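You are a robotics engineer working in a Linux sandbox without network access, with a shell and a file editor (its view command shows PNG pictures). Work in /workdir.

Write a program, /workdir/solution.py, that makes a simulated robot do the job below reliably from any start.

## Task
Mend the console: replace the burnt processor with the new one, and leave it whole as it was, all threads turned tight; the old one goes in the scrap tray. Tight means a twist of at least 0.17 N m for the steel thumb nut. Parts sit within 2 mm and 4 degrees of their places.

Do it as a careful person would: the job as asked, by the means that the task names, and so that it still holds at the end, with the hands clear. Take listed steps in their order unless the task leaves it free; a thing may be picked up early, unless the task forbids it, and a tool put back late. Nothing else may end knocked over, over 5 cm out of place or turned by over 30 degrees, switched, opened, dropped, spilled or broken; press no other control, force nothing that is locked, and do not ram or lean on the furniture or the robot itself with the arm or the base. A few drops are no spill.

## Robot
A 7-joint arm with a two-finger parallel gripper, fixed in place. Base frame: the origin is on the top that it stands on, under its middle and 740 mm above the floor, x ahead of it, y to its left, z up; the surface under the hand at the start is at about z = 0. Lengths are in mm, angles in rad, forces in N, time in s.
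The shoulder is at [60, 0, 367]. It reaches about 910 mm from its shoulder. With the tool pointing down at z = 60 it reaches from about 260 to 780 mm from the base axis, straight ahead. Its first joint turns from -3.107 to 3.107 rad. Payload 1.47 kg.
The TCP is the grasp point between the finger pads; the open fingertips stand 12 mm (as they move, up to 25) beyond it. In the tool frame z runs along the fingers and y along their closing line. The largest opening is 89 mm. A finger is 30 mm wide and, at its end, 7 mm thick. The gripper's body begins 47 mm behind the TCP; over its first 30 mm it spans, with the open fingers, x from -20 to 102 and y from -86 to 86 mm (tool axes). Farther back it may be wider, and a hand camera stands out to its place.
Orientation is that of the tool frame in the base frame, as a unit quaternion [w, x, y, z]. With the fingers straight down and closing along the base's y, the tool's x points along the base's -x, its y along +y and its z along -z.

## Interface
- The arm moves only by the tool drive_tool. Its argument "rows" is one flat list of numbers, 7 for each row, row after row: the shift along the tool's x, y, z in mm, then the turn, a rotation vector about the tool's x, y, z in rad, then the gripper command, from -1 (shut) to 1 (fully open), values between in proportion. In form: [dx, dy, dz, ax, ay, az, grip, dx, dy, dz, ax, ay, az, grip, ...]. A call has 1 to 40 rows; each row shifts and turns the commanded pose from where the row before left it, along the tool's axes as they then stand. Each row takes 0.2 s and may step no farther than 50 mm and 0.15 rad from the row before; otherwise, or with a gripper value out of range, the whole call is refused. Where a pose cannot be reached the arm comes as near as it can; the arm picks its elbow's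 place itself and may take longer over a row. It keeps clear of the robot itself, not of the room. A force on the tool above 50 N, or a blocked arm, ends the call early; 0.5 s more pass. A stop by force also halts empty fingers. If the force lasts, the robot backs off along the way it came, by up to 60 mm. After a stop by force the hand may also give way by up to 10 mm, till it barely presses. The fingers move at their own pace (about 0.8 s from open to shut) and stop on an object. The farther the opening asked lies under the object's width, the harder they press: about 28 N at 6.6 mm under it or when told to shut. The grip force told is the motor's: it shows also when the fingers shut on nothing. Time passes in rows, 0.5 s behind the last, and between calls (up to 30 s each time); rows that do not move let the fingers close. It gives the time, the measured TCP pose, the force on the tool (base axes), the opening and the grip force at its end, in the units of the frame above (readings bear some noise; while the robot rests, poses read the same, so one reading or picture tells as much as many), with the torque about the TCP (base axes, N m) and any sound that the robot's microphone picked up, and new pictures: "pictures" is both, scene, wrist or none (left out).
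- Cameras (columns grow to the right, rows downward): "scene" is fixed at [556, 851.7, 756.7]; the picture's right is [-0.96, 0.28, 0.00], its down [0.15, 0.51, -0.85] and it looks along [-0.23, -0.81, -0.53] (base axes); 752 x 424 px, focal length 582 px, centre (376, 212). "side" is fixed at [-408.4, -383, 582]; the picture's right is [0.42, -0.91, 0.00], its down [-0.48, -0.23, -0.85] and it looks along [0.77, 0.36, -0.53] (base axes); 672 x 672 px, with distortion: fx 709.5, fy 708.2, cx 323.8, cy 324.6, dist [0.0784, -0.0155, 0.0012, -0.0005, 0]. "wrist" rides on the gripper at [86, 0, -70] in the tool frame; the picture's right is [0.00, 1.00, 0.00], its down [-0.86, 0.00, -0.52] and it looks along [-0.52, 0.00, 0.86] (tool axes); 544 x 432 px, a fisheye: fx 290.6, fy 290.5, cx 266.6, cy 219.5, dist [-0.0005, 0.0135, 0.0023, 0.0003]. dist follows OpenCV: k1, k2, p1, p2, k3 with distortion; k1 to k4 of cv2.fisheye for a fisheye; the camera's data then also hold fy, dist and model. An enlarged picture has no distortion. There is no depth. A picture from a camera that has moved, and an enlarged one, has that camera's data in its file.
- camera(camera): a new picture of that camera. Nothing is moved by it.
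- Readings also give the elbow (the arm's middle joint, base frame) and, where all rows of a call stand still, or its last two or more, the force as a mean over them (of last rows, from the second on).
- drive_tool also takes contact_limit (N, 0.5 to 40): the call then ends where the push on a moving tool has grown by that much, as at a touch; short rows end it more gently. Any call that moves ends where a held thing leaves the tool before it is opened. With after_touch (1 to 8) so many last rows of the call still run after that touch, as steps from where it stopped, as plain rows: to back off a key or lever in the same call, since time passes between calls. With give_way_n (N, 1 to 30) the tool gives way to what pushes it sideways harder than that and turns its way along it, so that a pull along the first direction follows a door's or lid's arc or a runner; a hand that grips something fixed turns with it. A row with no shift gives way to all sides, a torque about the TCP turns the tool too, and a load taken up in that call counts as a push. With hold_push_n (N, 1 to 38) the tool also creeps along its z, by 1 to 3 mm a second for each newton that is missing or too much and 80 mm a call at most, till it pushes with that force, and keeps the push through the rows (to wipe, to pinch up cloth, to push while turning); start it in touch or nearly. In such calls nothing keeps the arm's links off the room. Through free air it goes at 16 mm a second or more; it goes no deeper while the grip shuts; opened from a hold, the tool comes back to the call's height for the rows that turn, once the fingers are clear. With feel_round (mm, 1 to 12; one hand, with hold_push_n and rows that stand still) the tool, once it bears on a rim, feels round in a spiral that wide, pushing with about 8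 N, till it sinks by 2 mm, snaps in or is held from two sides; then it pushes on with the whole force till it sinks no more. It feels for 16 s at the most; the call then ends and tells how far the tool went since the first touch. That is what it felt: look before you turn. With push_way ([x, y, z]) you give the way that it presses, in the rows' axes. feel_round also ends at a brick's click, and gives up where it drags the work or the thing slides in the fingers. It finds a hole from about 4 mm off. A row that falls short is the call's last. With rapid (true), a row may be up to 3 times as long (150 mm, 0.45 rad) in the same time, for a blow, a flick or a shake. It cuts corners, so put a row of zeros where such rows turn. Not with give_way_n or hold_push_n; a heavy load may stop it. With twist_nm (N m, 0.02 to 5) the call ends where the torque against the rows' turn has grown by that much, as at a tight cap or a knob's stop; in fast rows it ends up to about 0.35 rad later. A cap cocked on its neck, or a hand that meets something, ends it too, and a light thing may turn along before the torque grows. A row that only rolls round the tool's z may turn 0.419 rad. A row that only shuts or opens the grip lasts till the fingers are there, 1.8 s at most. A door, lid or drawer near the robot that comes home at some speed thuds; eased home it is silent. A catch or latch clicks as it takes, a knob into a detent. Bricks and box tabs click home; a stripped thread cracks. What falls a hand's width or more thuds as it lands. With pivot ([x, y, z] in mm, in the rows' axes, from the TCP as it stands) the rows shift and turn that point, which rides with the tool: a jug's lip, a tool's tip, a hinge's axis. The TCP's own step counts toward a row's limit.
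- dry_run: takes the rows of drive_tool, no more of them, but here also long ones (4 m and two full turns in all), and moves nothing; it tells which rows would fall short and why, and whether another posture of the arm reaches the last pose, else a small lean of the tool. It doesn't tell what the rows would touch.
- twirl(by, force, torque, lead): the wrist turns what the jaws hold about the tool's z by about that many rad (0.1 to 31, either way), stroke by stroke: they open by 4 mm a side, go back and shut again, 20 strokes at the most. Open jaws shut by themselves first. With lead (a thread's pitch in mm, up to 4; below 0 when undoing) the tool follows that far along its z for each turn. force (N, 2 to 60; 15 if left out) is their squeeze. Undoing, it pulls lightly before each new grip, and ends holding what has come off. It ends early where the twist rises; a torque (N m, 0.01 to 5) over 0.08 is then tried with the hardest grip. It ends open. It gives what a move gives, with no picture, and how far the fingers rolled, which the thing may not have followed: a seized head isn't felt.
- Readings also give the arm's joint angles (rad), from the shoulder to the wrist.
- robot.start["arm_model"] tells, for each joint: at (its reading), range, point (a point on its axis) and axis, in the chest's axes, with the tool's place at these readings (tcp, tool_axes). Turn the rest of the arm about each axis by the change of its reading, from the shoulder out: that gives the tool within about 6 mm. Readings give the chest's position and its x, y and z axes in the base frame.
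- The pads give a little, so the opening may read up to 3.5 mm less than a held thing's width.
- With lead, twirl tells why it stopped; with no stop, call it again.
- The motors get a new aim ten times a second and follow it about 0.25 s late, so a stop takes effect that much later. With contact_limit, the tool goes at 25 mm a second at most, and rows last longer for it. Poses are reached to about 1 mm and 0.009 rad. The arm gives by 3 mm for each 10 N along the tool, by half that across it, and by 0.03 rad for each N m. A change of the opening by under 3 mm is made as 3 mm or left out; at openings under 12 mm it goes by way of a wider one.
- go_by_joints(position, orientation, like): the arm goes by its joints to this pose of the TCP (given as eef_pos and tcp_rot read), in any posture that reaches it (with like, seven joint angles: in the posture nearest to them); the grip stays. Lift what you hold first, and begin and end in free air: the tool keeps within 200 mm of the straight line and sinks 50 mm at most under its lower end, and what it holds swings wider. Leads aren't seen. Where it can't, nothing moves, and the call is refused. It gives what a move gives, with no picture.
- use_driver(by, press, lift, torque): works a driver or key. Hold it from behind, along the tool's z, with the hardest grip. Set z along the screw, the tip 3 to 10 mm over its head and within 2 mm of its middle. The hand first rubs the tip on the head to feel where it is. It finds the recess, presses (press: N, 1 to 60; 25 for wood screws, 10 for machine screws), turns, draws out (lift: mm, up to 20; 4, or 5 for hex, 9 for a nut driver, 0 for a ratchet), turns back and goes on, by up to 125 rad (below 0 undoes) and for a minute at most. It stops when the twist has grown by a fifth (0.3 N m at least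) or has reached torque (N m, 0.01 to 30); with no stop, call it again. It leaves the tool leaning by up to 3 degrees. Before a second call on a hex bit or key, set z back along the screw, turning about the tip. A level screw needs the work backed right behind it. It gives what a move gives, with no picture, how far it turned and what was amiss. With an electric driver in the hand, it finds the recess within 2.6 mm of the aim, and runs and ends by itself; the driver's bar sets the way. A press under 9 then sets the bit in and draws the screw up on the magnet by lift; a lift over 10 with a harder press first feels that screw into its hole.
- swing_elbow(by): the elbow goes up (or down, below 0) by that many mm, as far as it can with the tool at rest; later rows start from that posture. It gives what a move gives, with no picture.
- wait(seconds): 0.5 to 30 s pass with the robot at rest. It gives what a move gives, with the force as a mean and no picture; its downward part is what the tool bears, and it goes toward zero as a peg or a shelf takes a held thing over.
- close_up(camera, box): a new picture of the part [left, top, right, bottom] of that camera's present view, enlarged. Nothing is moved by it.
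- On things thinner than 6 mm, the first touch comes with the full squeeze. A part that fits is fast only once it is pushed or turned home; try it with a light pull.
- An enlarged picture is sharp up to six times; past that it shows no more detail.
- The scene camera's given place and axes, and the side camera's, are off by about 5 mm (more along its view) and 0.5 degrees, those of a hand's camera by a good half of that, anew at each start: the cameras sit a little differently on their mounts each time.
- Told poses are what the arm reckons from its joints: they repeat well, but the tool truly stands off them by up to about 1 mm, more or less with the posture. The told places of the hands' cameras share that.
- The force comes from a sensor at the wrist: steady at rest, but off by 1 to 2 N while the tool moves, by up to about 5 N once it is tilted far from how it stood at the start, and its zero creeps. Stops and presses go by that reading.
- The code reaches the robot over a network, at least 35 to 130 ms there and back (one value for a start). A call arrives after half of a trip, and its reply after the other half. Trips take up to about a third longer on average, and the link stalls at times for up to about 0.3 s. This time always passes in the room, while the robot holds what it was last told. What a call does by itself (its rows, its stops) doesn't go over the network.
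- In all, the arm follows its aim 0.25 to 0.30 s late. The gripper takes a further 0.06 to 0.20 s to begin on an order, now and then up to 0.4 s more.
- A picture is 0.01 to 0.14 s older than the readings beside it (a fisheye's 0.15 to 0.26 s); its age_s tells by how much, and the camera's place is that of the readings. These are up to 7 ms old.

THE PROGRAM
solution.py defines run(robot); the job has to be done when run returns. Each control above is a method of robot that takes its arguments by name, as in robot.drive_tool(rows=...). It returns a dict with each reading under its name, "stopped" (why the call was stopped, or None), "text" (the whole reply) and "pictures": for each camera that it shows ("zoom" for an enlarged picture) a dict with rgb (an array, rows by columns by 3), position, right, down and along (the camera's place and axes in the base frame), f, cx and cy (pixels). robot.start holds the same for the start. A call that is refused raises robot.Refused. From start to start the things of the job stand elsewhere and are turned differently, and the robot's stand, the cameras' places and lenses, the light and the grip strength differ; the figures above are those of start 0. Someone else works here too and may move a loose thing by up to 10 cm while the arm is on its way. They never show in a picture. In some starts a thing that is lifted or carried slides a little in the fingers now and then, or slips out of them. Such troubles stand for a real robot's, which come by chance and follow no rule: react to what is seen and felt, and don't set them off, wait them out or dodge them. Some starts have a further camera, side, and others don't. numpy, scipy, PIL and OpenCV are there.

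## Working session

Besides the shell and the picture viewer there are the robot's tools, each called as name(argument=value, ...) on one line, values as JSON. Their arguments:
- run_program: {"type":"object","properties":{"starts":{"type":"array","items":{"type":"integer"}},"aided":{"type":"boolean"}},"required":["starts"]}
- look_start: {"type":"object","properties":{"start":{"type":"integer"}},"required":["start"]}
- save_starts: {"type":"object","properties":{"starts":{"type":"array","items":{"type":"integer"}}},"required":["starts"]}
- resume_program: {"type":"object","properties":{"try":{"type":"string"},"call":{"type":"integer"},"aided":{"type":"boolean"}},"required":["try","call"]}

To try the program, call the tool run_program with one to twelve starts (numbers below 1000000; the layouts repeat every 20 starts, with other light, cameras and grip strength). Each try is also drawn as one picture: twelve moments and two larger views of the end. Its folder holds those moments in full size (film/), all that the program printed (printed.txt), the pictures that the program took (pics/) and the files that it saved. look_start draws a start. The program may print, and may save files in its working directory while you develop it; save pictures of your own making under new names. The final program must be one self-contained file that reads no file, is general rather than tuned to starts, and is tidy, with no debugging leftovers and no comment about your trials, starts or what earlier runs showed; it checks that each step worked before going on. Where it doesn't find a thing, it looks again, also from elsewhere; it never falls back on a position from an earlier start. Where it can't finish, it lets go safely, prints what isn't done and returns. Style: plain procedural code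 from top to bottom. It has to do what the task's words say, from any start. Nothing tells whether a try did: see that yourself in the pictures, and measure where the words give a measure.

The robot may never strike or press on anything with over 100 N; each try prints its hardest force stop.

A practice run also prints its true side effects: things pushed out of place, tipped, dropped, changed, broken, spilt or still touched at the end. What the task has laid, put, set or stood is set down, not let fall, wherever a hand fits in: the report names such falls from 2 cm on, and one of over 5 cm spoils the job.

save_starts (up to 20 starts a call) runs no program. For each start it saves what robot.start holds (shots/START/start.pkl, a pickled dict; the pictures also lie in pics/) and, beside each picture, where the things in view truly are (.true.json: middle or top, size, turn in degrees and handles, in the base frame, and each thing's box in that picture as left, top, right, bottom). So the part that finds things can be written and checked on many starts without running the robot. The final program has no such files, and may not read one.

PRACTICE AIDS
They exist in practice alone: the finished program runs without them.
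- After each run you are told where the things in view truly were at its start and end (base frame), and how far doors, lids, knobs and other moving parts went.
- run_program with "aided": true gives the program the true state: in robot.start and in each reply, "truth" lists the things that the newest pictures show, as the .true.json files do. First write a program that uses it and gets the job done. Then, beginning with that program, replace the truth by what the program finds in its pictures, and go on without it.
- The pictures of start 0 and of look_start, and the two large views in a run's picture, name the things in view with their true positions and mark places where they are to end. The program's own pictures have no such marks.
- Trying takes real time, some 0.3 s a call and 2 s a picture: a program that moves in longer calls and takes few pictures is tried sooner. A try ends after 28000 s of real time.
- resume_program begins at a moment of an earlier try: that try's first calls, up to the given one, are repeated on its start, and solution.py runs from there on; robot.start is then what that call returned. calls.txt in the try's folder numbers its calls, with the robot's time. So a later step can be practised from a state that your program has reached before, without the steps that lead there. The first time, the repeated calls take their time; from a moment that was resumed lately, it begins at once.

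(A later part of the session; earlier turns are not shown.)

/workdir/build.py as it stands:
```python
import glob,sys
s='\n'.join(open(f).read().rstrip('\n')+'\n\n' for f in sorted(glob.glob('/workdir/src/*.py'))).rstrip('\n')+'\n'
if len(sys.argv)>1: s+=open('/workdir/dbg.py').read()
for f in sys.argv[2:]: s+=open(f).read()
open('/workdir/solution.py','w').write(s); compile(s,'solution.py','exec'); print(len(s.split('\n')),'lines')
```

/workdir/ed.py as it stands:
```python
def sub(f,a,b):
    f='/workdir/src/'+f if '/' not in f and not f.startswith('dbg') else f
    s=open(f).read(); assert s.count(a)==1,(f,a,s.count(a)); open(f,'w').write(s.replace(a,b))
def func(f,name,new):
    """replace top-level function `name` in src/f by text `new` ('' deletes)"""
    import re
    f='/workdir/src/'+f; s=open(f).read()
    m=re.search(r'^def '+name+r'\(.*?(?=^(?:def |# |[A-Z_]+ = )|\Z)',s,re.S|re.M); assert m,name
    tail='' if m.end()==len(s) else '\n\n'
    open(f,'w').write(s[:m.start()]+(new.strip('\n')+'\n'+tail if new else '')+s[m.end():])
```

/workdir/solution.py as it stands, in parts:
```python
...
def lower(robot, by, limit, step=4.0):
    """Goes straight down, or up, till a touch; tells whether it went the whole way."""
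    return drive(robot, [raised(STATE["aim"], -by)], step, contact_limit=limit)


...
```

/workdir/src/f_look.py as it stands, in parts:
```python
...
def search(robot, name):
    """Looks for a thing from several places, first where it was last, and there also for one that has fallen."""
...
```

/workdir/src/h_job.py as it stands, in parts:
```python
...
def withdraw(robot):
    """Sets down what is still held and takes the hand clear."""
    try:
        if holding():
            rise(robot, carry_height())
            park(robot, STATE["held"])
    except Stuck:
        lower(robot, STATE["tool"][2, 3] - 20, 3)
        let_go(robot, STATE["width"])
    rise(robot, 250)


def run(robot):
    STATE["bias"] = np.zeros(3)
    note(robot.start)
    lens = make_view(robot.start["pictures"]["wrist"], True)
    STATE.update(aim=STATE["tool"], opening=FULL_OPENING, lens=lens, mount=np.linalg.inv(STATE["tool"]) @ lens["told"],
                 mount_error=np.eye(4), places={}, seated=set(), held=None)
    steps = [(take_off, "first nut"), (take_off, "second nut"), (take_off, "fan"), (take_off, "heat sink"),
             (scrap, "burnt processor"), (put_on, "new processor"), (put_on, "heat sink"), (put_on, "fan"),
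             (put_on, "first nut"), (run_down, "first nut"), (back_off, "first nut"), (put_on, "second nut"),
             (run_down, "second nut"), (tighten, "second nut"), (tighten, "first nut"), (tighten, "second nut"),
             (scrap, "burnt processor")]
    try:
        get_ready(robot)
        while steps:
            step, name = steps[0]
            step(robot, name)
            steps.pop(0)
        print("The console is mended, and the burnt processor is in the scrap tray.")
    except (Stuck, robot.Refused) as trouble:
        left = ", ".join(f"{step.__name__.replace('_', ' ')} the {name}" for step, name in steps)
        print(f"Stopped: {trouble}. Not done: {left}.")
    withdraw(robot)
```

```bash
cd /workdir && for d in runs/020_start*; do echo -n "${d#runs/}: "; sed -n '/> run_down first/,$p' $d/log.txt | python3 -c "
import sys,re
out=[];last=None
for l in sys.stdin:
    n=int(l.split()[0])
    m=re.search(r'> (run_down|back_off|tighten) (\w+)',l)
    if m: out.append('| '+m[1][0]+m[2][0])
    m=re.search(r'< locate (first|second) nut = P\([^,]*,[^,]*,([\d.]+).*?T.*?y([-\d.]+)t.*?T.*?y([-\d.]+)t',l)
    if m and float(m[2])>60: out.append(f'{float(m[2])-70:.1f}@{int(float(m[3 if m[1]==\"first\" else 4]))}')
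    if '< reach_for' in l: last=n
    m=re.search(r'row (\d+): the torque',l)
    if m: out.append(f'({n-last}c r{m[1]})')
print(' '.join(out))
"; done
```

```text
020_start66: | rf 5.8@90 (78c r7) (79c r7) 0.1@109 | bf 0.1@109 5.1@89 | rs 5.5@89 (73c r3) (74c r3) 0.4@66 | ts 0.4@66 (3c r22) 0.5@11 | tf 1.0@112 (3c r9) 0.9@91 | ts 0.2@11 (3c r7) 0.1@11
020_start74: | rf 4.9@88 (78c r6) (79c r6) -0.8@98 | bf -0.9@98 4.8@121 | rs 4.7@121 (68c r6) (69c r6) 0.2@110 | ts 0.2@110 (3c r17) 0.2@49 | tf 0.1@98 (3c r16) 0.0@60 | ts 0.1@49 (3c r3) 0.3@48
020_start75: | rf 4.5@93 (78c r7) (79c r7) -0.8@124 | bf -0.7@124 4.9@90 | rs 4.8@90 (73c r3) (74c r3) 0.1@84 | ts 0.1@84 (3c r18) 0.0@22 | tf 0.0@125 (3c r12) -0.1@81 | ts -0.3@22 (3c r3) -0.1@22
020_start76: | rf 4.9@108 (83c r4) (84c r4) -0.5@146 | bf -0.5@146 4.6@91 | rs 4.6@91 (68c r7) (69c r7) 0.3@44 | ts 0.4@44 (3c r24) 0.3@-20 | tf 0.4@147 (3c r20) 0.3@98 | ts 0.3@-20 (3c r40) 0.0@-21
020_start77: | rf 5.2@91 (83c r3) (84c r3) -0.2@114 | bf -0.2@114 5.2@92 | rs 5.1@92 (68c r7) (69c r7) 0.3@94 | ts 0.4@94 (3c r18) 0.3@26 | tf 0.2@110 (3c r14) 0.4@78 | ts 0.2@26 (3c r4) 0.4@26
020_start78: | rf 5.0@129 (83c r3) (84c r3) -0.8@124 | bf -0.8@124 5.1@176 | rs 4.8@176 (68c r6) (69c r6) 0.2@173 | ts 0.0@173 (3c r21) 0.1@97 | tf 0.0@124 (3c r5) 0.0@115 | ts 0.0@97 (3c r7) 0.0@97
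020_start79: | rf 4.7@93 (78c r7) (79c r7) -0.5@124 | bf -0.6@124 4.8@155 | rs 4.8@155 (73c r4) (74c r4) 0.2@79 | ts 0.3@79 (3c r7) 0.0@55 | tf 0.1@127 (3c r17) 0.2@86 | ts 0.3@55 (3c r2) 0.1@55
020_start80: | rf 4.8@90 (78c r7) (79c r7) -0.7@113 | bf -0.6@113 4.5@117 | rs 4.6@117 (68c r7) (69c r7) -0.1@71 | ts 0.0@71 (3c r22) -0.1@7 | tf 0.0@113 (3c r18) 0.0@61 | ts -0.2@7 (3c r7) 0.0@7
020_start81: | rf 5.1@43 (78c r7) (79c r7) -0.3@62 | bf -0.4@62 5.1@45 | rs 5.3@45 (68c r7) (69c r7) 0.3@14 | ts 0.3@14 (3c r11) -0.2@-17 | tf 0.1@64 (3c r12) 0.4@21 | ts 0.3@-17 (3c r4) 0.3@-17
020_start83: | rf 4.9@91 (83c r2) (84c r2) -0.6@121 | bf -0.7@121 4.8@90 | rs 4.8@90 (68c r7) (69c r7) 0.4@73 | ts 0.4@73 (3c r21) 0.0@17 | tf -0.1@121 (3c r19) 0.1@67 | ts -0.1@18 (3c r5) -0.1@17
020_start86: | rf 5.0@89 (78c r6) (79c r6) -0.3@111 | bf -0.1@111 4.8@88 | rs 5.0@88 (73c r4) (74c r4) 0.8@9 | ts 1.0@9 (3c r20) 0.6@-49 | tf 0.8@113 (3c r12) 0.7@79 | ts 0.5@-49 (3c r6) 0.6@-49
020_start88: | rf 4.8@89 (78c r7) (79c r7) -0.8@113 | bf -0.6@113 5.0@120 | rs 4.9@120 (68c r6) (69c r6) 0.1@111 | ts 0.2@111 (3c r15) 0.3@57 | tf 0.1@114 (3c r17) 0.1@63 | ts 0.1@57 (15c r6) 0.3@52
```

```bash
cd /workdir && show(){ awk -v a=$2 -v b=$3 '$1>=a && $1<=b' runs/$1/log.txt | grep -v "< sight console\|< sight_on" | cut -c1-210; echo; }; show 020_start86 250 275; show 019_start69 500 525; show 019_start71 420 445
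```

```text
 250  357.2 ...< measure_held [2 2 0.20] = True [-0.06 -0.27 26.08] [ 1. -1.  1.] w23.9 q[0.88]
 251  358.6 ...< lower -10.00 6 = True H(634.5,178.6,111.3 h45.4 l0.1) F[-0.9, 0.0, -0.5] [0.18 15.03 0.00]
 252  360.4 ...< lower -28.70 6 = True H(634.6,179.0,139.6 h45.4 l0.1) F[-0.7, 0.0, -0.5] [0.27 43.33 0.00]
 252  360.4 ..< lift second nut P(634.6,178.7,75.6 y45.3 t0.1) = True 
 252  360.4 .< pick second nut = True 
 252  360.4 .> park second nut
 252  360.4 ..< free_place second nut = P(568.1,290.2,0.0 y45.1 t0.0) 
 255  363.2 ...< measure_held  = True [-0.05  0.   26.2 ] [ 2. -1.  1.] w23.9 q[0.86]
 256  366.5 ...! drive_tool {'contact_limit': 4} [568.7, 289.9, 73.7] w0.0 F[-0.6, 0.1, -0.5] j[-0.1 -0.3] stopped in row 14: the held thing left the tool; the commanded pose is now the measured one
 256  366.5 ...< measure_held  = False [-0.05  0.   26.2 ] [ 2. -1.  1.] w0.0 q[0.86]
 257  367.7 ..< set_down P(568.1,290.2,0.0 y45.1 t0.0) = False 
 257  367.7 .< park second nut = None 
 260  370.0 ..< sight second nut P(569.4,290.8,0.0 y44.6 t0.0) = None q[0.11, 0.16, 0.08, 0.15]
 264  372.8 ...< sight second nut P(611.6,333.5,3.0 y45.3 t0.0) = P(610.4,333.0,-0.0 y45.3 t0.0) q[0.91, 0.93, 0.92]
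 266  374.0 ...< sight second nut P(688.9,164.2,3.0 y45.3 t0.0) = None q[0.0, 0.0, 0.0, 0.0]
 268  375.3 ...< sight second nut P(690.3,174.1,3.0 y45.3 t0.0) = None q[0.0, 0.0, 0.0, 0.0]
 270  376.5 ...< sight second nut P(703.0,167.1,3.0 y45.3 t0.0) = None q[0.0, 0.0, 0.0, 0.0]
 272  377.9 ...< sight second nut P(613.0,334.9,18.0 y45.3 t0.0) = P(610.4,333.0,-0.0 y45.3 t0.0) q[0.91, 0.93, 0.89]
 274  379.1 ...< sight second nut P(684.5,188.2,18.0 y45.3 t0.0) = None q[0.0, 0.0, 0.0, 0.0]

 500  715.9 ..< reach_for fan = P(533.5,277.7,0.0 y45.4 t0.0) H(533.4,277.6,24.8 h45.3 l0.1) j3 0.2
 503  718.6 ...< measure_held [2 2 0.20] = True [-0.3   0.1  24.94] [-1. -6. -5.] w49.9 q[0.99]
 504  720.0 ...< lower -10.00 6 = True H(533.0,277.8,35.3 h45.3 l0.3) F[0.5, 0.4, -0.5] [155.08 -44.92 0.01]
 505  724.8 ....! drive_tool {'contact_limit': 6} [532.9, 278.2, 140.4] w35.2 F[1.0, -0.1, 0.4] j[ 0.2 -0.1] heard: thud | stopped in row 21: the held thing left the tool; the commanded pose is now the measured
 505  724.8 ...< lower -104.70 6 = False H(533.0,277.4,140.4 h45.3 l0.4) F[1.0, -0.1, 0.4] [154.93 60.17 0.01]
 507  727.0 ...< lower 0.70 6 = True H(532.8,277.4,139.2 h45.3 l0.4) F[0.5, 0.3, 0.1] 
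 507  727.0 ..< lift fan P(533.5,277.7,0.0 y45.4 t0.0) = False 
 507  727.0 .< pick fan = False 
 507  727.0 .> pick fan
 510  729.3 ....< sight fan P(533.5,277.7,0.0 y45.4 t0.0) = None q[0.09, 0.47, 0.11, 0.08]
 514  733.6 .....< sight fan P(550.4,303.2,3.0 y-139.6 t0.0) = P(549.8,302.1,0.0 y-138.2 t0.0) q[1.0, 1.0, 1.0]
 514  733.6 ....< spot_in fan = P(549.8,302.1,0.0 y-138.2 t0.0) 
 517  736.1 ....< sight fan P(549.8,302.1,0.0 y41.8 t0.0) = P(550.0,301.8,0.0 y41.8 t0.0) q[1.0, 1.0, 1.0]
 517  736.1 ...< locate fan = P(550.0,301.8,0.0 y41.8 t0.0) q[1.0, 1.0, 1.0] T[550.0, 303.0, 8.0]y-138.0t0
 521  743.8 ...< line_up H(550.0,301.8,49.8 h41.8 l0.0) = None err [-0.22  0.01  0.5 ] [-1. -3.  2.]
 522  745.8 ..< reach_for fan = P(550.0,301.8,0.0 y41.8 t0.0) H(550.5,301.8,25.5 h41.9 l0.1) j3 0.2
 525  748.7 ...< measure_held [2 2 0.20] = True [ 0.11 -0.11 25.25] [ 5.  0. -5.] w49.9 q[0.99]

 420  609.5 ..< reach_for heat sink = P(268.6,146.9,0.0 y45.3 t0.0) H(269.0,146.3,24.1 h45.4 l0.0) j3 -0.1
 423  612.2 ...< measure_held [2 2 0.20] = True [ 0.21  0.39 23.75] [ 3. -0. -3.] w51.9 q[0.97]
 424  613.4 ...< lower -10.00 6 = True H(268.5,146.7,33.9 h45.5 l0.1) F[0.1, -0.1, -0.8] [263.83 -18.86 0.01]
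 425  618.7 ....! drive_tool {'contact_limit': 6} [267.7, 147.0, 139.2] w25.4 F[0.3, -0.7, -0.4] j[ 0.8 -0.6] heard: thud | stopped in row 22: the held thing left the tool; the commanded pose is now the measure
 425  618.7 ...< lower -106.10 6 = False H(268.4,147.0,139.2 h45.5 l0.2) F[0.3, -0.7, -0.4] [264.15 86.44 0.01]
 427  620.8 ...< lower -0.50 6 = True H(268.6,147.0,139.4 h45.5 l0.1) F[0.0, -0.6, -0.2] 
 427  620.8 ..< lift heat sink P(268.6,146.9,0.0 y45.3 t0.0) = False 
 427  620.8 .< pick heat sink = False 
 427  620.8 .> pick heat sink
 430  623.4 ....< sight heat sink P(268.6,146.9,0.0 y45.3 t0.0) = P(284.9,139.5,0.0 y45.8 t0.0) q[0.48, 1.0, 1.0, 1.0]
 430  623.4 ...< locate heat sink = P(284.9,139.5,0.0 y45.8 t0.0) q[0.48, 1.0, 1.0, 1.0] T[283.0, 140.0, 19.0]y-134.0t0
 441  639.1 ...< line_up H(284.9,139.5,49.0 h45.8 l0.0) = None err [-0.16 -0.18 -0.  ] [-1. -3. -7.]
 442  641.1 ..< reach_for heat sink = P(284.9,139.5,0.0 y45.8 t0.0) H(284.2,139.0,23.4 h45.4 l-0.3) j3 -0.0
 445  643.8 ...< measure_held [2 2 0.20] = True [ 0.64  0.51 23.6 ] [ 4.  8. -3.] w51.9 q[0.97]
```

```bash
cd /workdir && show(){ awk -v a=$2 -v b=$3 '$1>=a && $1<=b' runs/$1/log.txt | grep -v "< sight console\|< sight_on" | cut -c1-210; echo; }; show 020_start86 275 300; show 020_start66 378 395; show 020_start75 467 482; show 020_start81 311 335
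```

```text
 276  380.3 ...< sight second nut P(686.0,178.3,18.0 y45.3 t0.0) = None q[0.0, 0.0, 0.0, 0.0]
 278  381.6 ...< sight second nut P(666.2,183.9,18.0 y45.3 t0.0) = None q[0.0, 0.0, 0.0, 0.0]
 278  381.6 ..< spot_in second nut = None 
 278  381.6 ..> search second nut
 283  385.8 ....< sight second nut P(611.6,333.5,3.0 y45.3 t0.0) = P(610.7,332.8,-0.0 y45.3 t0.0) q[0.95, 0.94, 0.94]
 285  387.1 ....< sight second nut P(511.8,232.5,3.0 y45.3 t0.0) = P(511.5,230.0,0.0 y45.3 t0.0) q[0.9, 0.89, 0.92]
 285  387.1 ...< spot_in second nut = P(511.5,230.0,0.0 y45.3 t0.0) 
 285  387.1 ..< search second nut = P(511.5,230.0,0.0 y45.3 t0.0) 
 288  390.1 ..< sight second nut P(511.5,230.0,0.0 y45.3 t0.0) = P(511.0,229.9,-0.0 y45.3 t0.0) q[0.88, 0.89, 0.88]
 288  390.1 .< locate second nut = P(511.0,229.9,-0.0 y45.3 t0.0) q[0.88, 0.89, 0.88] T[611.0, 331.0, 7.0]y89.0t0 T[512.0, 228.0, 7.0]y87.0t0
 288  390.1 < take_off second nut = None 
 288  390.1 > take_off fan
 288  390.1 .> pick fan
 293  395.3 ...< locate fan = P(673.5,218.6,55.3 y45.7 t0.2) q[0.98, 0.98, 0.98] T[674.0, 216.0, 62.0]y-134.0t0
 299  402.7 ...< line_up H(673.4,218.5,105.1 h45.7 l0.0) = None err [ 0.15 -0.31 -0.11] [-5.  2. -0.]
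 300  404.7 ..< reach_for fan = P(673.5,218.6,55.3 y45.7 t0.2) H(673.2,218.8,78.9 h45.6 l-0.3) j3 -0.1

 378  579.8 ..< reach_for new processor = P(733.5,442.4,10.0 y45.7 t0.0) H(734.1,443.0,35.7 h45.7 l29.1) j3 0.2
 381  582.8 ...< measure_held [2 2 0.20] = True [-13.14  -0.1   21.18] [  -4. -513.   -2.] w44.0 q[0.88]
 382  584.2 ...< lower -10.00 6 = True H(733.8,442.3,45.0 h45.7 l29.1) F[-0.4, 0.1, -1.0] [231.76 -0.05 0.01]
 383  585.8 ....! drive_tool {'contact_limit': 6} [733.4, 442.7, 64.1] w0.0 F[-0.6, 0.1, -1.1] j[ 0.2 -0.3] stopped in row 5: the held thing left the tool; the commanded pose is now the measured one
 383  585.8 ...< lower -27.89 6 = False H(733.4,441.7,64.1 h45.7 l28.8) F[-0.6, 0.1, -1.1] [231.02 19.06 0.01]
 385  591.3 ...< lower -76.00 6 = True H(733.8,441.5,140.5 h45.7 l28.8) F[-0.5, -0.2, -1.0] 
 385  591.3 ..< lift new processor P(733.5,442.4,10.0 y45.7 t0.0) = False 
 385  591.3 .< pick new processor = False 
 385  591.3 .> pick new processor
 388  594.2 ....< sight new processor P(733.5,442.4,10.0 y45.7 t0.0) = P(733.4,445.8,10.0 y46.1 t0.0) q[0.99, 0.99, 0.99, 0.99]
 388  594.2 ...< locate new processor = P(733.4,445.8,10.0 y46.1 t0.0) q[0.99, 0.99, 0.99, 0.99] T[734.0, 443.0, 15.0]y-135.0t0
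 392  602.9 ...< line_up H(733.4,445.8,60.3 h46.1 l28.6) = None err [-0.2  -0.01  0.67] [-2.  1. -1.]
 393  605.0 ..< reach_for new processor = P(733.4,445.8,10.0 y46.1 t0.0) H(734.1,445.8,35.9 h46.1 l28.6) j3 0.2

 467  669.9 ..< reach_for fan = P(450.4,295.6,-0.0 y45.5 t0.0) H(450.3,295.6,23.7 h45.6 l-0.0) j3 0.2
 470  672.8 ...< measure_held [2 2 0.20] = True [ 1.000e-02 -1.000e-02  2.342e+01] [-2.  1. -4.] w50.0 q[0.99]
 471  674.1 ...< lower -10.00 6 = True H(450.6,295.4,33.2 h45.6 l-0.0) F[0.3, -1.0, -0.7] [215.38 -45.21 0.01]
 472  676.7 ....! drive_tool {'contact_limit': 6} [449.7, 296.2, 83.2] w19.2 F[0.5, -0.9, -0.4] j[0.3 0.1] stopped in row 11: the held thing left the tool; the commanded pose is now the measured one
 472  676.7 ...< lower -106.80 6 = False H(450.6,295.8,83.2 h45.6 l0.1) F[0.5, -0.9, -0.4] [215.64 4.79 0.01]
 474  681.1 ...< lower -56.70 6 = True H(450.7,295.4,139.5 h45.5 l0.1) F[0.1, -0.8, 0.0] 
 474  681.1 ..< lift fan P(450.4,295.6,-0.0 y45.5 t0.0) = False 
 474  681.1 .< pick fan = False 
 474  681.1 .> pick fan
 477  683.6 ....< sight fan P(450.4,295.6,-0.0 y45.5 t0.0) = P(455.5,304.6,-0.0 y61.3 t0.0) q[0.1, 1.0, 1.0, 1.0]
 477  683.6 ...< locate fan = P(455.5,304.6,-0.0 y61.3 t0.0) q[0.1, 1.0, 1.0, 1.0] T[455.0, 306.0, 8.0]y-119.0t0

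 313  465.4 ...< measure_held [2 2 0.20] = True [-0.11 -0.24 24.16] [ 5. -1.  4.] w52.0 q[0.85]
 314  466.9 ...< lower -10.00 6 = True H(531.3,-323.4,62.8 h0.3 l0.1) F[-0.2, -1.2, -1.2] [0.40 9.66 0.01]
 315  470.7 ...< lower -77.20 6 = True H(531.2,-323.3,139.9 h0.5 l0.1) F[0.1, -0.6, -0.9] [0.51 86.76 0.01]
 315  470.7 ..< lift heat sink P(531.3,-323.4,29.6 y0.5 t0.2) = True 
 315  470.7 .< pick heat sink = True 
 315  470.7 .> park heat sink
 315  470.7 ..< free_place heat sink = P(309.3,-396.1,0.0 y0.1 t0.0) 
 316  473.3 ...! drive_tool {} [307.5, -394.6, 139.2] w16.0 F[-0.3, -1.0, 0.4] j[ 0. -1.] heard: thud | stopped in row 9: the held thing left the tool; the commanded pose is now the measured one
 316  473.3 ..< set_down P(309.3,-396.1,0.0 y0.1 t0.0) = False 
 316  473.3 .< park heat sink = None 
 319  475.7 ..< sight heat sink P(308.4,-395.1,0.0 y-0.0 t0.0) = P(306.9,-394.5,0.0 y-1.0 t0.0) q[0.96, 0.97, 0.96]
 319  475.7 .< locate heat sink = P(306.9,-394.5,0.0 y-1.0 t0.0) q[0.96, 0.97, 0.96] T[306.0, -394.0, 19.0]y179.0t0
 319  475.7 < take_off heat sink = None 
 319  475.7 > scrap burnt processor
 322  478.9 ..< sight tray P(316.2,-254.5,-0.0 y32.3 t0.0) = P(316.3,-254.7,-0.0 y32.3 t0.0) q[1.0, 1.0, 1.0]
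 322  478.9 .< locate tray = P(316.3,-254.7,-0.0 y32.3 t0.0) q[1.0, 1.0, 1.0] T[315.0, -254.0, 4.0]y32.0tNone T[315.0, -254.0, 11.0]y-148.0t0
 322  478.9 .> pick burnt processor
 327  484.5 ...< locate burnt processor = P(530.8,-323.2,20.2 y0.3 t0.3) q[0.98, 0.98, 0.98] T[530.0, -324.0, 25.0]y-180.0t0
 331  491.7 ...< line_up H(530.9,-323.3,66.2 h0.3 l0.0) = None err [0.12 0.29 0.8 ] [ 0.  0. -4.]
 332  493.7 ..< reach_for burnt processor = P(530.8,-323.2,20.2 y0.3 t0.3) H(530.7,-322.8,40.9 h0.0 l0.0) j3 0.1
 335  496.8 ...< measure_held [2 2 0.20] = True [ 0.44 -0.06 21.14] [ 2. -5.  1.] w43.5 q[0.91]
```

```bash
cd /workdir && cat > /tmp/e3.py <<'E'
import sys; sys.path.insert(0,'/workdir')
from ed import *
sub('h_job.py','''    except (Stuck, robot.Refused) as trouble:
''','''    except Exception as trouble:
''')
sub('h_job.py','''    except Stuck:
        lower(robot''','''    except (Stuck, robot.Refused):
        lower(robot''')
E
python3 /tmp/e3.py; python3 build.py && sed -n '/^def withdraw/,$p' solution.py; grep -n "print\|open(\|truth" solution.py; cp -r src src_v4
```

```text
1410 lines
def withdraw(robot):
    """Sets down what is still held and takes the hand clear."""
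    try:
        if holding():
            rise(robot, carry_height())
            park(robot, STATE["held"])
    except (Stuck, robot.Refused):
        lower(robot, STATE["tool"][2, 3] - 20, 3)
        let_go(robot, STATE["width"])
    rise(robot, 250)


def run(robot):
    STATE["bias"] = np.zeros(3)
    note(robot.start)
    lens = make_view(robot.start["pictures"]["wrist"], True)
    STATE.update(aim=STATE["tool"], opening=FULL_OPENING, lens=lens, mount=np.linalg.inv(STATE["tool"]) @ lens["told"],
                 mount_error=np.eye(4), places={}, seated=set(), held=None)
    steps = [(take_off, "first nut"), (take_off, "second nut"), (take_off, "fan"), (take_off, "heat sink"),
             (scrap, "burnt processor"), (put_on, "new processor"), (put_on, "heat sink"), (put_on, "fan"),
             (put_on, "first nut"), (run_down, "first nut"), (back_off, "first nut"), (put_on, "second nut"),
             (run_down, "second nut"), (tighten, "second nut"), (tighten, "first nut"), (tighten, "second nut"),
             (scrap, "burnt processor")]
    try:
        get_ready(robot)
        while steps:
            step, name = steps[0]
            step(robot, name)
            steps.pop(0)
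        print("The console is mended, and the burnt processor is in the scrap tray.")
    except Exception as trouble:
        left = ", ".join(f"{step.__name__.replace('_', ' ')} the {name}" for step, name in steps)
        print(f"Stopped: {trouble}. Not done: {left}.")
    withdraw(robot)
1405:        print("The console is mended, and the burnt processor is in the scrap tray.")
1408:        print(f"Stopped: {trouble}. Not done: {left}.")
```

run_program(starts=[100,101,102,103,104,105,106,107,108,109,110,111])

```text
start 100: the program ran to its end; ended at 1298 s after 903 calls; force stops 0; side effects: none; picture: runs/021_start100/film.png
truly, at the start (base frame, mm): new processor middle [380.0, 86.0, 15.0], turned -135.0 degrees; heat sink middle [321.0, -137.0, 47.0], turned -135.0 degrees; cooling fan middle [321.0, -137.0, 62.0], turned -135.0 degrees; steel thumb nut middle [361.0, -98.0, 76.0], turned -135.0 degrees; steel thumb nut middle [281.0, -177.0, 76.0], turned -135.0 degrees; scrap tray top [137.0, -309.0, 4.0], turned 47.0 degrees; memory card middle [97.0, -424.0, 37.0], turned -135.0 degrees; scrap tray middle [137.0, -309.0, 11.0], turned -133.0 degrees; leaflet middle [489.0, -317.0, 133.0], turned -133.0 degrees; sound card middle [65.0, -456.0, 37.0], turned -135.0 degrees; processor card middle [33.0, -487.0, 37.0], turned -135.0 degrees; open console middle [331.0, -147.0, 42.0], turned -135.0 degrees; video card middle [-52.0, -388.0, 37.0], turned -135.0 degrees
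truly, at the end (base frame, mm): new processor middle [318.0, -137.0, 24.0], turned -135.0 degrees; heat sink middle [318.0, -137.0, 47.0], turned -135.0 degrees; cooling fan middle [319.0, -137.0, 62.0], turned -135.0 degrees; steel thumb nut middle [358.0, -97.0, 76.0], turned 87.0 degrees; steel thumb nut middle [278.0, -176.0, 76.0], turned 55.0 degrees; burnt processor middle [136.0, -310.0, 9.0], turned 138.0 degrees; scrap tray top [137.0, -309.0, 4.0], turned 47.0 degrees; scrap tray middle [137.0, -309.0, 11.0], turned -133.0 degrees; memory card middle [97.0, -424.0, 37.0], turned -135.0 degrees; sound card middle [65.0, -456.0, 37.0], turned -135.0 degrees; video card middle [-52.0, -388.0, 37.0], turned -135.0 degrees; processor card middle [33.0, -487.0, 37.0], turned -135.0 degrees; open console middle [328.0, -146.0, 42.0], turned -135.0 degrees; leaflet middle [489.0, -317.0, 133.0], turned -133.0 degrees; guide comb middle [-175.0, -532.0, 18.0], turned -135.0 degrees
The console is mended, and the burnt processor is in the scrap tray.

start 101: the program ran to its end; ended at 1287 s after 910 calls; force stops 0; side effects: none; picture: runs/021_start101/film.png
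truly, at the start (base frame, mm): new processor middle [730.0, -208.0, 15.0], turned -180.0 degrees; heat sink middle [530.0, -324.0, 47.0], turned 180.0 degrees; cooling fan middle [530.0, -324.0, 62.0], turned -180.0 degrees; steel thumb nut middle [586.0, -324.0, 76.0], turned -180.0 degrees; steel thumb nut middle [474.0, -324.0, 76.0], turned -180.0 degrees; scrap tray top [315.0, -254.0, 4.0], turned 32.0 degrees; scrap tray middle [315.0, -254.0, 11.0], turned -148.0 degrees; open console middle [530.0, -338.0, 42.0], turned -180.0 degrees; memory card middle [169.0, -368.0, 37.0], turned -180.0 degrees; video card middle [89.0, -238.0, 37.0], turned -180.0 degrees
truly, at the end (base frame, mm): new processor middle [529.0, -323.0, 24.0], turned -180.0 degrees; heat sink middle [529.0, -323.0, 47.0], turned 180.0 degrees; cooling fan middle [529.0, -323.0, 62.0], turned 180.0 degrees; steel thumb nut middle [585.0, -323.0, 76.0], turned 42.0 degrees; steel thumb nut middle [473.0, -323.0, 76.0], turned -25.0 degrees; burnt processor middle [313.0, -255.0, 9.0], turned 123.0 degrees; scrap tray top [315.0, -256.0, 4.0], turned 32.0 degrees; scrap tray middle [315.0, -256.0, 11.0], turned -148.0 degrees; memory card middle [169.0, -368.0, 37.0], turned -180.0 degrees; sound card middle [124.0, -368.0, 37.0], turned -180.0 degrees; video card middle [89.0, -238.0, 37.0], turned -180.0 degrees; processor card middle [79.0, -368.0, 37.0], turned -180.0 degrees; open console middle [529.0, -337.0, 42.0], turned 180.0 degrees
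The console is mended, and the burnt processor is in the scrap tray.

start 102: the program ran to its end; ended at 1402 s after 983 calls; force stops 0; side effects: none; picture: runs/021_start102/film.png
truly, at the start (base frame, mm): new processor middle [208.0, 630.0, 15.0], turned -90.0 degrees; heat sink middle [324.0, 430.0, 47.0], turned -90.0 degrees; cooling fan middle [324.0, 430.0, 62.0], turned -90.0 degrees; steel thumb nut middle [324.0, 486.0, 76.0], turned -90.0 degrees; steel thumb nut middle [324.0, 374.0, 76.0], turned -90.0 degrees; scrap tray top [452.0, 194.0, 4.0], turned 92.0 degrees; scrap tray middle [452.0, 194.0, 11.0], turned -88.0 degrees; memory card middle [368.0, 69.0, 37.0], turned -90.0 degrees; sound card middle [368.0, 24.0, 37.0], turned -90.0 degrees; leaflet middle [553.0, 476.0, 133.0], turned -95.0 degrees; processor card middle [368.0, -21.0, 37.0], turned -90.0 degrees; open console middle [338.0, 430.0, 42.0], turned -90.0 degrees; video card middle [238.0, -11.0, 37.0], turned -90.0 degrees
truly, at the end (base frame, mm): new processor middle [323.0, 430.0, 24.0], turned -90.0 degrees; heat sink middle [324.0, 430.0, 47.0], turned -90.0 degrees; cooling fan middle [324.0, 431.0, 62.0], turned -90.0 degrees; steel thumb nut middle [323.0, 486.0, 76.0], turned 132.0 degrees; steel thumb nut middle [323.0, 374.0, 76.0], turned 58.0 degrees; burnt processor middle [452.0, 195.0, 9.0], turned -88.0 degrees; scrap tray top [452.0, 194.0, 4.0], turned 92.0 degrees; scrap tray middle [452.0, 194.0, 11.0], turned -88.0 degrees; memory card middle [368.0, 69.0, 37.0], turned -90.0 degrees; sound card middle [368.0, 24.0, 37.0], turned -90.0 degrees; processor card middle [368.0, -21.0, 37.0], turned -90.0 degrees; leaflet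 middle [553.0, 476.0, 133.0], turned -95.0 degrees; open console middle [337.0, 430.0, 42.0], turned -90.0 degrees; video card middle [238.0, -11.0, 37.0], turned -90.0 degrees
The console is mended, and the burnt processor is in the scrap tray.

start 103: the program ran to its end; ended at 1255 s after 920 calls; force stops 0; side effects: none; picture: runs/021_start103/film.png
truly, at the start (base frame, mm): new processor middle [416.0, 122.0, 15.0], turned -135.0 degrees; heat sink middle [356.0, -102.0, 47.0], turned -135.0 degrees; cooling fan middle [356.0, -102.0, 62.0], turned -135.0 degrees; steel thumb nut middle [396.0, -62.0, 76.0], turned -135.0 degrees; steel thumb nut middle [317.0, -141.0, 76.0], turned -135.0 degrees; scrap tray top [226.0, -249.0, 4.0], turned 17.0 degrees; red plug middle [650.0, 129.0, 6.0], turned 45.0 degrees; red patch lead middle [585.0, 219.0, 3.0]; open console middle [366.0, -112.0, 42.0], turned -135.0 degrees; red plug middle [674.0, 153.0, 6.0], turned 45.0 degrees; blue plug middle [699.0, 179.0, 6.0], turned 45.0 degrees; blue patch lead middle [634.0, 268.0, 3.0]; blue plug middle [723.0, 203.0, 6.0], turned 45.0 degrees; leaflet middle [522.0, -288.0, 133.0], turned -134.0 degrees
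truly, at the end (base frame, mm): new processor middle [354.0, -100.0, 24.0], turned -135.0 degrees; heat sink middle [354.0, -101.0, 47.0], turned -135.0 degrees; cooling fan middle [355.0, -100.0, 62.0], turned -136.0 degrees; steel thumb nut middle [394.0, -61.0, 76.0], turned 70.0 degrees; steel thumb nut middle [314.0, -139.0, 76.0], turned 5.0 degrees; burnt processor middle [223.0, -249.0, 9.0], turned -163.0 degrees; scrap tray top [226.0, -249.0, 4.0], turned 17.0 degrees; scrap tray middle [226.0, -249.0, 11.0], turned -163.0 degrees; memory card middle [132.0, -388.0, 37.0], turned -135.0 degrees; sound card middle [100.0, -420.0, 37.0], turned -135.0 degrees; open console middle [364.0, -110.0, 42.0], turned -135.0 degrees; processor card middle [68.0, -452.0, 37.0], turned -135.0 degrees; video card middle [-17.0, -353.0, 37.0], turned -135.0 degrees; leaflet middle [522.0, -288.0, 133.0], turned -134.0 degrees
The console is mended, and the burnt processor is in the scrap tray.

start 104: the program ran to its end; ended at 1187 s after 881 calls; force stops 0; side effects: none; picture: runs/021_start104/film.png
truly, at the start (base frame, mm): new processor middle [663.0, 369.0, 15.0], turned -135.0 degrees; heat sink middle [604.0, 146.0, 47.0], turned -135.0 degrees; cooling fan middle [604.0, 146.0, 62.0], turned -135.0 degrees; steel thumb nut middle [644.0, 185.0, 76.0], turned -135.0 degrees; steel thumb nut middle [564.0, 106.0, 76.0], turned -135.0 degrees; scrap tray top [460.0, 38.0, 4.0], turned 42.0 degrees
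truly, at the end (base frame, mm): new processor middle [601.0, 146.0, 24.0], turned -135.0 degrees; heat sink middle [602.0, 146.0, 47.0], turned -135.0 degrees; cooling fan middle [602.0, 146.0, 62.0], turned -135.0 degrees; steel thumb nut middle [640.0, 186.0, 76.0], turned 76.0 degrees; steel thumb nut middle [561.0, 106.0, 76.0], turned 31.0 degrees; burnt processor middle [460.0, 37.0, 9.0], turned -137.0 degrees; scrap tray top [460.0, 38.0, 4.0], turned 42.0 degrees; scrap tray middle [460.0, 38.0, 11.0], turned -138.0 degrees; memory card middle [380.0, -141.0, 37.0], turned -135.0 degrees; open console middle [611.0, 136.0, 42.0], turned -135.0 degrees; sound card middle [348.0, -173.0, 37.0], turned -135.0 degrees; leaflet middle [704.0, -106.0, 133.0], turned -134.0 degrees; video card middle [231.0, -106.0, 37.0], turned -135.0 degrees; processor card middle [316.0, -205.0, 37.0], turned -135.0 degrees
The console is mended, and the burnt processor is in the scrap tray.

start 105: the program ran to its end; ended at 1249 s after 897 calls; force stops 0; side effects: none; picture: runs/021_start105/film.png
truly, at the start (base frame, mm): new processor middle [380.0, 86.0, 15.0], turned -135.0 degrees; heat sink middle [321.0, -137.0, 47.0], turned -135.0 degrees; cooling fan middle [321.0, -137.0, 62.0], turned -135.0 degrees; steel thumb nut middle [361.0, -98.0, 76.0], turned -135.0 degrees; steel thumb nut middle [281.0, -177.0, 76.0], turned -135.0 degrees; burnt processor middle [321.0, -137.0, 24.0], turned -135.0 degrees; scrap tray top [137.0, -253.0, 4.0], turned 41.0 degrees; leaflet middle [508.0, -277.0, 133.0], turned -129.0 degrees; open console middle [331.0, -147.0, 42.0], turned -135.0 degrees; scrap tray middle [137.0, -253.0,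 11.0], turned -139.0 degrees; memory card middle [97.0, -424.0, 37.0], turned -135.0 degrees; sound card middle [65.0, -456.0, 37.0], turned -135.0 degrees
truly, at the end (base frame, mm): new processor middle [320.0, -136.0, 24.0], turned -135.0 degrees; heat sink middle [320.0, -136.0, 47.0], turned -135.0 degrees; cooling fan middle [320.0, -136.0, 62.0], turned -135.0 degrees; steel thumb nut middle [359.0, -96.0, 76.0], turned 81.0 degrees; steel thumb nut middle [280.0, -175.0, 76.0], turned 55.0 degrees; burnt processor middle [135.0, -254.0, 9.0], turned 130.0 degrees; scrap tray top [137.0, -254.0, 4.0], turned 41.0 degrees; scrap tray middle [137.0, -254.0, 11.0], turned -139.0 degrees; memory card middle [97.0, -424.0, 37.0], turned -135.0 degrees; sound card middle [65.0, -456.0, 37.0], turned -135.0 degrees; video card middle [-52.0, -388.0, 37.0], turned -135.0 degrees; open console middle [329.0, -146.0, 42.0], turned -135.0 degrees; processor card middle [33.0, -487.0, 37.0], turned -135.0 degrees; leaflet middle [508.0, -277.0, 133.0], turned -129.0 degrees
The console is mended, and the burnt processor is in the scrap tray.

start 106: the program ran to its end; ended at 1285 s after 954 calls; force stops 0; side effects: none; picture: runs/021_start106/film.png
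truly, at the start (base frame, mm): new processor middle [734.0, 440.0, 15.0], turned -135.0 degrees; heat sink middle [675.0, 216.0, 47.0], turned -135.0 degrees; cooling fan middle [675.0, 216.0, 62.0], turned -135.0 degrees; steel thumb nut middle [714.0, 256.0, 76.0], turned -135.0 degrees; steel thumb nut middle [635.0, 177.0, 76.0], turned -135.0 degrees; scrap tray top [453.0, 108.0, 4.0], turned 49.0 degrees; memory card middle [450.0, -70.0, 37.0], turned -135.0 degrees; sound card middle [418.0, -102.0, 37.0], turned -135.0 degrees; processor card middle [387.0, -134.0, 37.0], turned -135.0 degrees; video card middle [302.0, -35.0, 37.0], turned -135.0 degrees; scrap tray middle [453.0, 108.0, 11.0], turned -131.0 degrees; leaflet middle [401.0, -415.0, 133.0], turned -135.0 degrees; leaflet middle [773.0, 9.0, 133.0], turned -133.0 degrees; guide comb middle [179.0, -179.0, 18.0], turned -135.0 degrees
truly, at the end (base frame, mm): new processor middle [675.0, 216.0, 24.0], turned -135.0 degrees; heat sink middle [674.0, 216.0, 47.0], turned -136.0 degrees; cooling fan middle [675.0, 216.0, 62.0], turned -135.0 degrees; steel thumb nut middle [714.0, 256.0, 76.0], turned 76.0 degrees; steel thumb nut middle [635.0, 177.0, 76.0], turned 38.0 degrees; burnt processor middle [450.0, 109.0, 9.0], turned -132.0 degrees; scrap tray top [453.0, 109.0, 4.0], turned 49.0 degrees; scrap tray middle [453.0, 109.0, 11.0], turned -131.0 degrees; memory card middle [450.0, -70.0, 37.0], turned -135.0 degrees; video card middle [302.0, -35.0, 37.0], turned -135.0 degrees; sound card middle [418.0, -102.0, 37.0], turned -135.0 degrees; processor card middle [387.0, -134.0, 37.0], turned -135.0 degrees; open console middle [684.0, 206.0, 42.0], turned -135.0 degrees; leaflet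 middle [773.0, 9.0, 133.0], turned -133.0 degrees
The console is mended, and the burnt processor is in the scrap tray.

start 107: the program ran to its end; ended at 1236 s after 894 calls; force stops 0; side effects: none; picture: runs/021_start107/film.png
truly, at the start (base frame, mm): new processor middle [208.0, 630.0, 15.0], turned -90.0 degrees; heat sink middle [324.0, 430.0, 47.0], turned -90.0 degrees; cooling fan middle [324.0, 430.0, 62.0], turned -90.0 degrees; steel thumb nut middle [324.0, 486.0, 76.0], turned -90.0 degrees; steel thumb nut middle [324.0, 374.0, 76.0], turned -90.0 degrees; scrap tray top [297.0, 210.0, 4.0], turned 66.0 degrees; memory card middle [368.0, 69.0, 37.0], turned -90.0 degrees; sound card middle [368.0, 24.0, 37.0], turned -90.0 degrees; processor card middle [368.0, -21.0, 37.0], turned -90.0 degrees; leaflet middle [535.0, 340.0, 133.0], turned -90.0 degrees; video card middle [238.0, -11.0, 37.0], turned -90.0 degrees; scrap tray middle [297.0, 210.0, 11.0], turned -114.0 degrees; leaflet middle [577.0, -210.0, 133.0], turned -90.0 degrees
truly, at the end (base frame, mm): new processor middle [324.0, 430.0, 24.0], turned -90.0 degrees; heat sink middle [323.0, 430.0, 47.0], turned -90.0 degrees; cooling fan middle [324.0, 430.0, 62.0], turned -90.0 degrees; steel thumb nut middle [323.0, 485.0, 76.0], turned 134.0 degrees; steel thumb nut middle [323.0, 373.0, 76.0], turned 37.0 degrees; burnt processor middle [297.0, 209.0, 9.0], turned -114.0 degrees; scrap tray top [297.0, 210.0, 4.0], turned 66.0 degrees; scrap tray middle [297.0, 210.0, 11.0], turned -114.0 degrees; memory card middle [368.0, 69.0, 37.0], turned -90.0 degrees; sound card middle [368.0, 24.0, 37.0], turned -90.0 degrees; leaflet middle [535.0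, 340.0, 133.0], turned -90.0 degrees; video card middle [238.0, -11.0, 37.0], turned -90.0 degrees; processor card middle [368.0, -21.0, 37.0], turned -90.0 degrees; open console middle [337.0, 429.0, 42.0], turned -90.0 degrees
The console is mended, and the burnt processor is in the scrap tray.

start 108: the program ran to its end; ended at 1432 s after 960 calls; force stops 0; side effects: none; picture: runs/021_start108/film.png
truly, at the start (base frame, mm): new processor middle [310.0, 86.0, 15.0], turned -135.0 degrees; heat sink middle [250.0, -137.0, 47.0], turned -135.0 degrees; cooling fan middle [250.0, -137.0, 62.0], turned -135.0 degrees; steel thumb nut middle [290.0, -98.0, 76.0], turned -135.0 degrees; steel thumb nut middle [211.0, -177.0, 76.0], turned -135.0 degrees; scrap tray top [99.0, -274.0, 4.0], turned 17.0 degrees; red plug middle [544.0, 94.0, 6.0], turned 45.0 degrees; red plug middle [568.0, 118.0, 6.0], turned 45.0 degrees; red patch lead middle [479.0, 183.0, 3.0]; blue plug middle [593.0, 143.0, 6.0], turned 45.0 degrees; blue patch lead middle [528.0, 233.0, 3.0]; blue plug middle [617.0, 167.0, 6.0], turned 45.0 degrees; leaflet middle [445.0, -283.0, 133.0], turned -136.0 degrees; open console middle [260.0, -147.0, 42.0], turned -135.0 degrees; yellow plug middle [562.0, 365.0, 6.0], turned -45.0 degrees; yellow plug middle [537.0, 389.0, 6.0], turned -45.0 degrees
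truly, at the end (base frame, mm): new processor middle [247.0, -135.0, 24.0], turned -135.0 degrees; heat sink middle [247.0, -135.0, 47.0], turned -135.0 degrees; cooling fan middle [247.0, -135.0, 62.0], turned -135.0 degrees; steel thumb nut middle [286.0, -96.0, 76.0], turned 145.0 degrees; steel thumb nut middle [207.0, -175.0, 76.0], turned 68.0 degrees; burnt processor middle [98.0, -272.0, 9.0], turned 106.0 degrees; scrap tray top [99.0, -275.0, 4.0], turned 17.0 degrees; scrap tray middle [99.0, -275.0, 11.0], turned -163.0 degrees; memory card middle [26.0, -424.0, 37.0], turned -135.0 degrees; sound card middle [-6.0, -456.0, 37.0], turned -135.0 degrees; open console middle [256.0, -145.0, 42.0], turned -135.0 degrees; video card middle [-123.0, -388.0, 37.0], turned -135.0 degrees; processor card middle [-38.0, -487.0, 37.0], turned -135.0 degrees; leaflet middle [445.0, -283.0, 133.0], turned -136.0 degrees
The console is mended, and the burnt processor is in the scrap tray.

start 109: the program ran to its end; ended at 1403 s after 1052 calls; force stops 0; side effects: none; picture: runs/021_start109/film.png
truly, at the start (base frame, mm): new processor middle [734.0, 440.0, 15.0], turned -135.0 degrees; heat sink middle [675.0, 216.0, 47.0], turned -135.0 degrees; cooling fan middle [675.0, 216.0, 62.0], turned -135.0 degrees; steel thumb nut middle [714.0, 256.0, 76.0], turned -135.0 degrees; steel thumb nut middle [635.0, 177.0, 76.0], turned -135.0 degrees; scrap tray top [465.0, 107.0, 4.0], turned 58.0 degrees; scrap tray middle [465.0, 107.0, 11.0], turned -122.0 degrees; video card middle [302.0, -35.0, 37.0], turned -135.0 degrees; memory card middle [450.0, -70.0, 37.0], turned -135.0 degrees; sound card middle [418.0, -102.0, 37.0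], turned -135.0 degrees; processor card middle [387.0, -134.0, 37.0], turned -135.0 degrees; open console middle [685.0, 206.0, 42.0], turned -135.0 degrees
truly, at the end (base frame, mm): new processor middle [673.0, 216.0, 24.0], turned -135.0 degrees; heat sink middle [674.0, 216.0, 47.0], turned -135.0 degrees; cooling fan middle [674.0, 216.0, 62.0], turned -135.0 degrees; steel thumb nut middle [712.0, 256.0, 76.0], turned 80.0 degrees; steel thumb nut middle [634.0, 176.0, 76.0], turned 19.0 degrees; burnt processor middle [466.0, 105.0, 9.0], turned -122.0 degrees; scrap tray top [466.0, 107.0, 4.0], turned 58.0 degrees; scrap tray middle [466.0, 107.0, 11.0], turned -122.0 degrees; memory card middle [450.0, -70.0, 37.0], turned -135.0 degrees; sound card middle [418.0, -102.0, 37.0], turned -135.0 degrees; video card middle [302.0, -35.0, 37.0], turned -135.0 degrees; processor card middle [387.0, -134.0, 37.0], turned -135.0 degrees; open console middle [683.0, 206.0, 42.0], turned -135.0 degrees; leaflet middle [865.0, 67.0, 133.0], turned -134.0 degrees
The console is mended, and the burnt processor is in the scrap tray.

start 110: the program ran to its end; ended at 1209 s after 892 calls; force stops 0; side effects: none; picture: runs/021_start110/film.png
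truly, at the start (base frame, mm): new processor middle [730.0, -208.0, 15.0], turned -180.0 degrees; heat sink middle [530.0, -324.0, 47.0], turned 180.0 degrees; cooling fan middle [530.0, -324.0, 62.0], turned -180.0 degrees; steel thumb nut middle [586.0, -324.0, 76.0], turned -180.0 degrees; steel thumb nut middle [474.0, -324.0, 76.0], turned -180.0 degrees; scrap tray top [313.0, -285.0, 4.0], turned 13.0 degrees; memory card middle [169.0, -368.0, 37.0], turned -180.0 degrees; sound card middle [124.0, -368.0, 37.0], turned -180.0 degrees; video card middle [89.0, -238.0, 37.0], turned -180.0 degrees; processor card middle [79.0, -368.0, 37.0], turned -180.0 degrees; scrap tray middle [313.0, -285.0, 11.0], turned -167.0 degrees; guide comb middle [-100.0, -253.0, 18.0], turned -180.0 degrees; guide comb middle [-100.0, -208.0, 18.0], turned -180.0 degrees; locking bar middle [-100.0, -164.0, 13.0], turned 180.0 degrees
truly, at the end (base frame, mm): new processor middle [530.0, -324.0, 24.0], turned -180.0 degrees; heat sink middle [530.0, -324.0, 47.0], turned -180.0 degrees; cooling fan middle [530.0, -324.0, 62.0], turned -180.0 degrees; steel thumb nut middle [586.0, -324.0, 76.0], turned 48.0 degrees; steel thumb nut middle [474.0, -324.0, 76.0], turned -35.0 degrees; burnt processor middle [314.0, -285.0, 9.0], turned -167.0 degrees; scrap tray top [313.0, -286.0, 4.0], turned 13.0 degrees; scrap tray middle [313.0, -286.0, 11.0], turned -167.0 degrees; memory card middle [169.0, -368.0, 37.0], turned -180.0 degrees; sound card middle [124.0, -368.0, 37.0], turned -180.0 degrees; video card middle [89.0, -238.0, 37.0], turned -180.0 degrees; processor card middle [79.0, -368.0, 37.0], turned -180.0 degrees; open console middle [530.0, -338.0, 42.0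], turned -180.0 degrees; leaflet middle [543.0, -546.0, 133.0], turned 178.0 degrees
The console is mended, and the burnt processor is in the scrap tray.

start 111: the program ran to its end; ended at 1329 s after 909 calls; force stops 0; side effects: none; picture: runs/021_start111/film.png
truly, at the start (base frame, mm): new processor middle [416.0, 122.0, 15.0], turned -135.0 degrees; heat sink middle [356.0, -102.0, 47.0], turned -135.0 degrees; cooling fan middle [356.0, -102.0, 62.0], turned -135.0 degrees; steel thumb nut middle [396.0, -62.0, 76.0], turned -135.0 degrees; steel thumb nut middle [317.0, -141.0, 76.0], turned -135.0 degrees; scrap tray top [245.0, -278.0, 4.0], turned 54.0 degrees; memory card middle [132.0, -388.0, 37.0], turned -135.0 degrees; leaflet middle [534.0, -251.0, 133.0], turned -135.0 degrees; scrap tray middle [245.0, -278.0, 11.0], turned -126.0 degrees; sound card middle [100.0, -420.0, 37.0], turned -135.0 degrees; processor card middle [68.0, -452.0, 37.0], turned -135.0 degrees; open console middle [366.0, -112.0, 42.0], turned -135.0 degrees
truly, at the end (base frame, mm): new processor middle [356.0, -101.0, 24.0], turned -135.0 degrees; heat sink middle [356.0, -102.0, 47.0], turned -135.0 degrees; cooling fan middle [356.0, -101.0, 62.0], turned -135.0 degrees; steel thumb nut middle [395.0, -62.0, 76.0], turned 87.0 degrees; steel thumb nut middle [316.0, -141.0, 76.0], turned 10.0 degrees; burnt processor middle [244.0, -279.0, 9.0], turned 144.0 degrees; scrap tray top [245.0, -279.0, 4.0], turned 54.0 degrees; scrap tray middle [245.0, -279.0, 11.0], turned -126.0 degrees; memory card middle [132.0, -388.0, 37.0], turned -135.0 degrees; sound card middle [100.0, -420.0, 37.0], turned -135.0 degrees; open console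 middle [366.0, -111.0, 42.0], turned -135.0 degrees; processor card middle [68.0, -452.0, 37.0], turned -135.0 degrees; leaflet middle [534.0, -251.0, 133.0], turned -135.0 degrees; video card middle [-16.0, -353.0, 37.0], turned -135.0 degrees
The console is mended, and the burnt processor is in the scrap tray.
```

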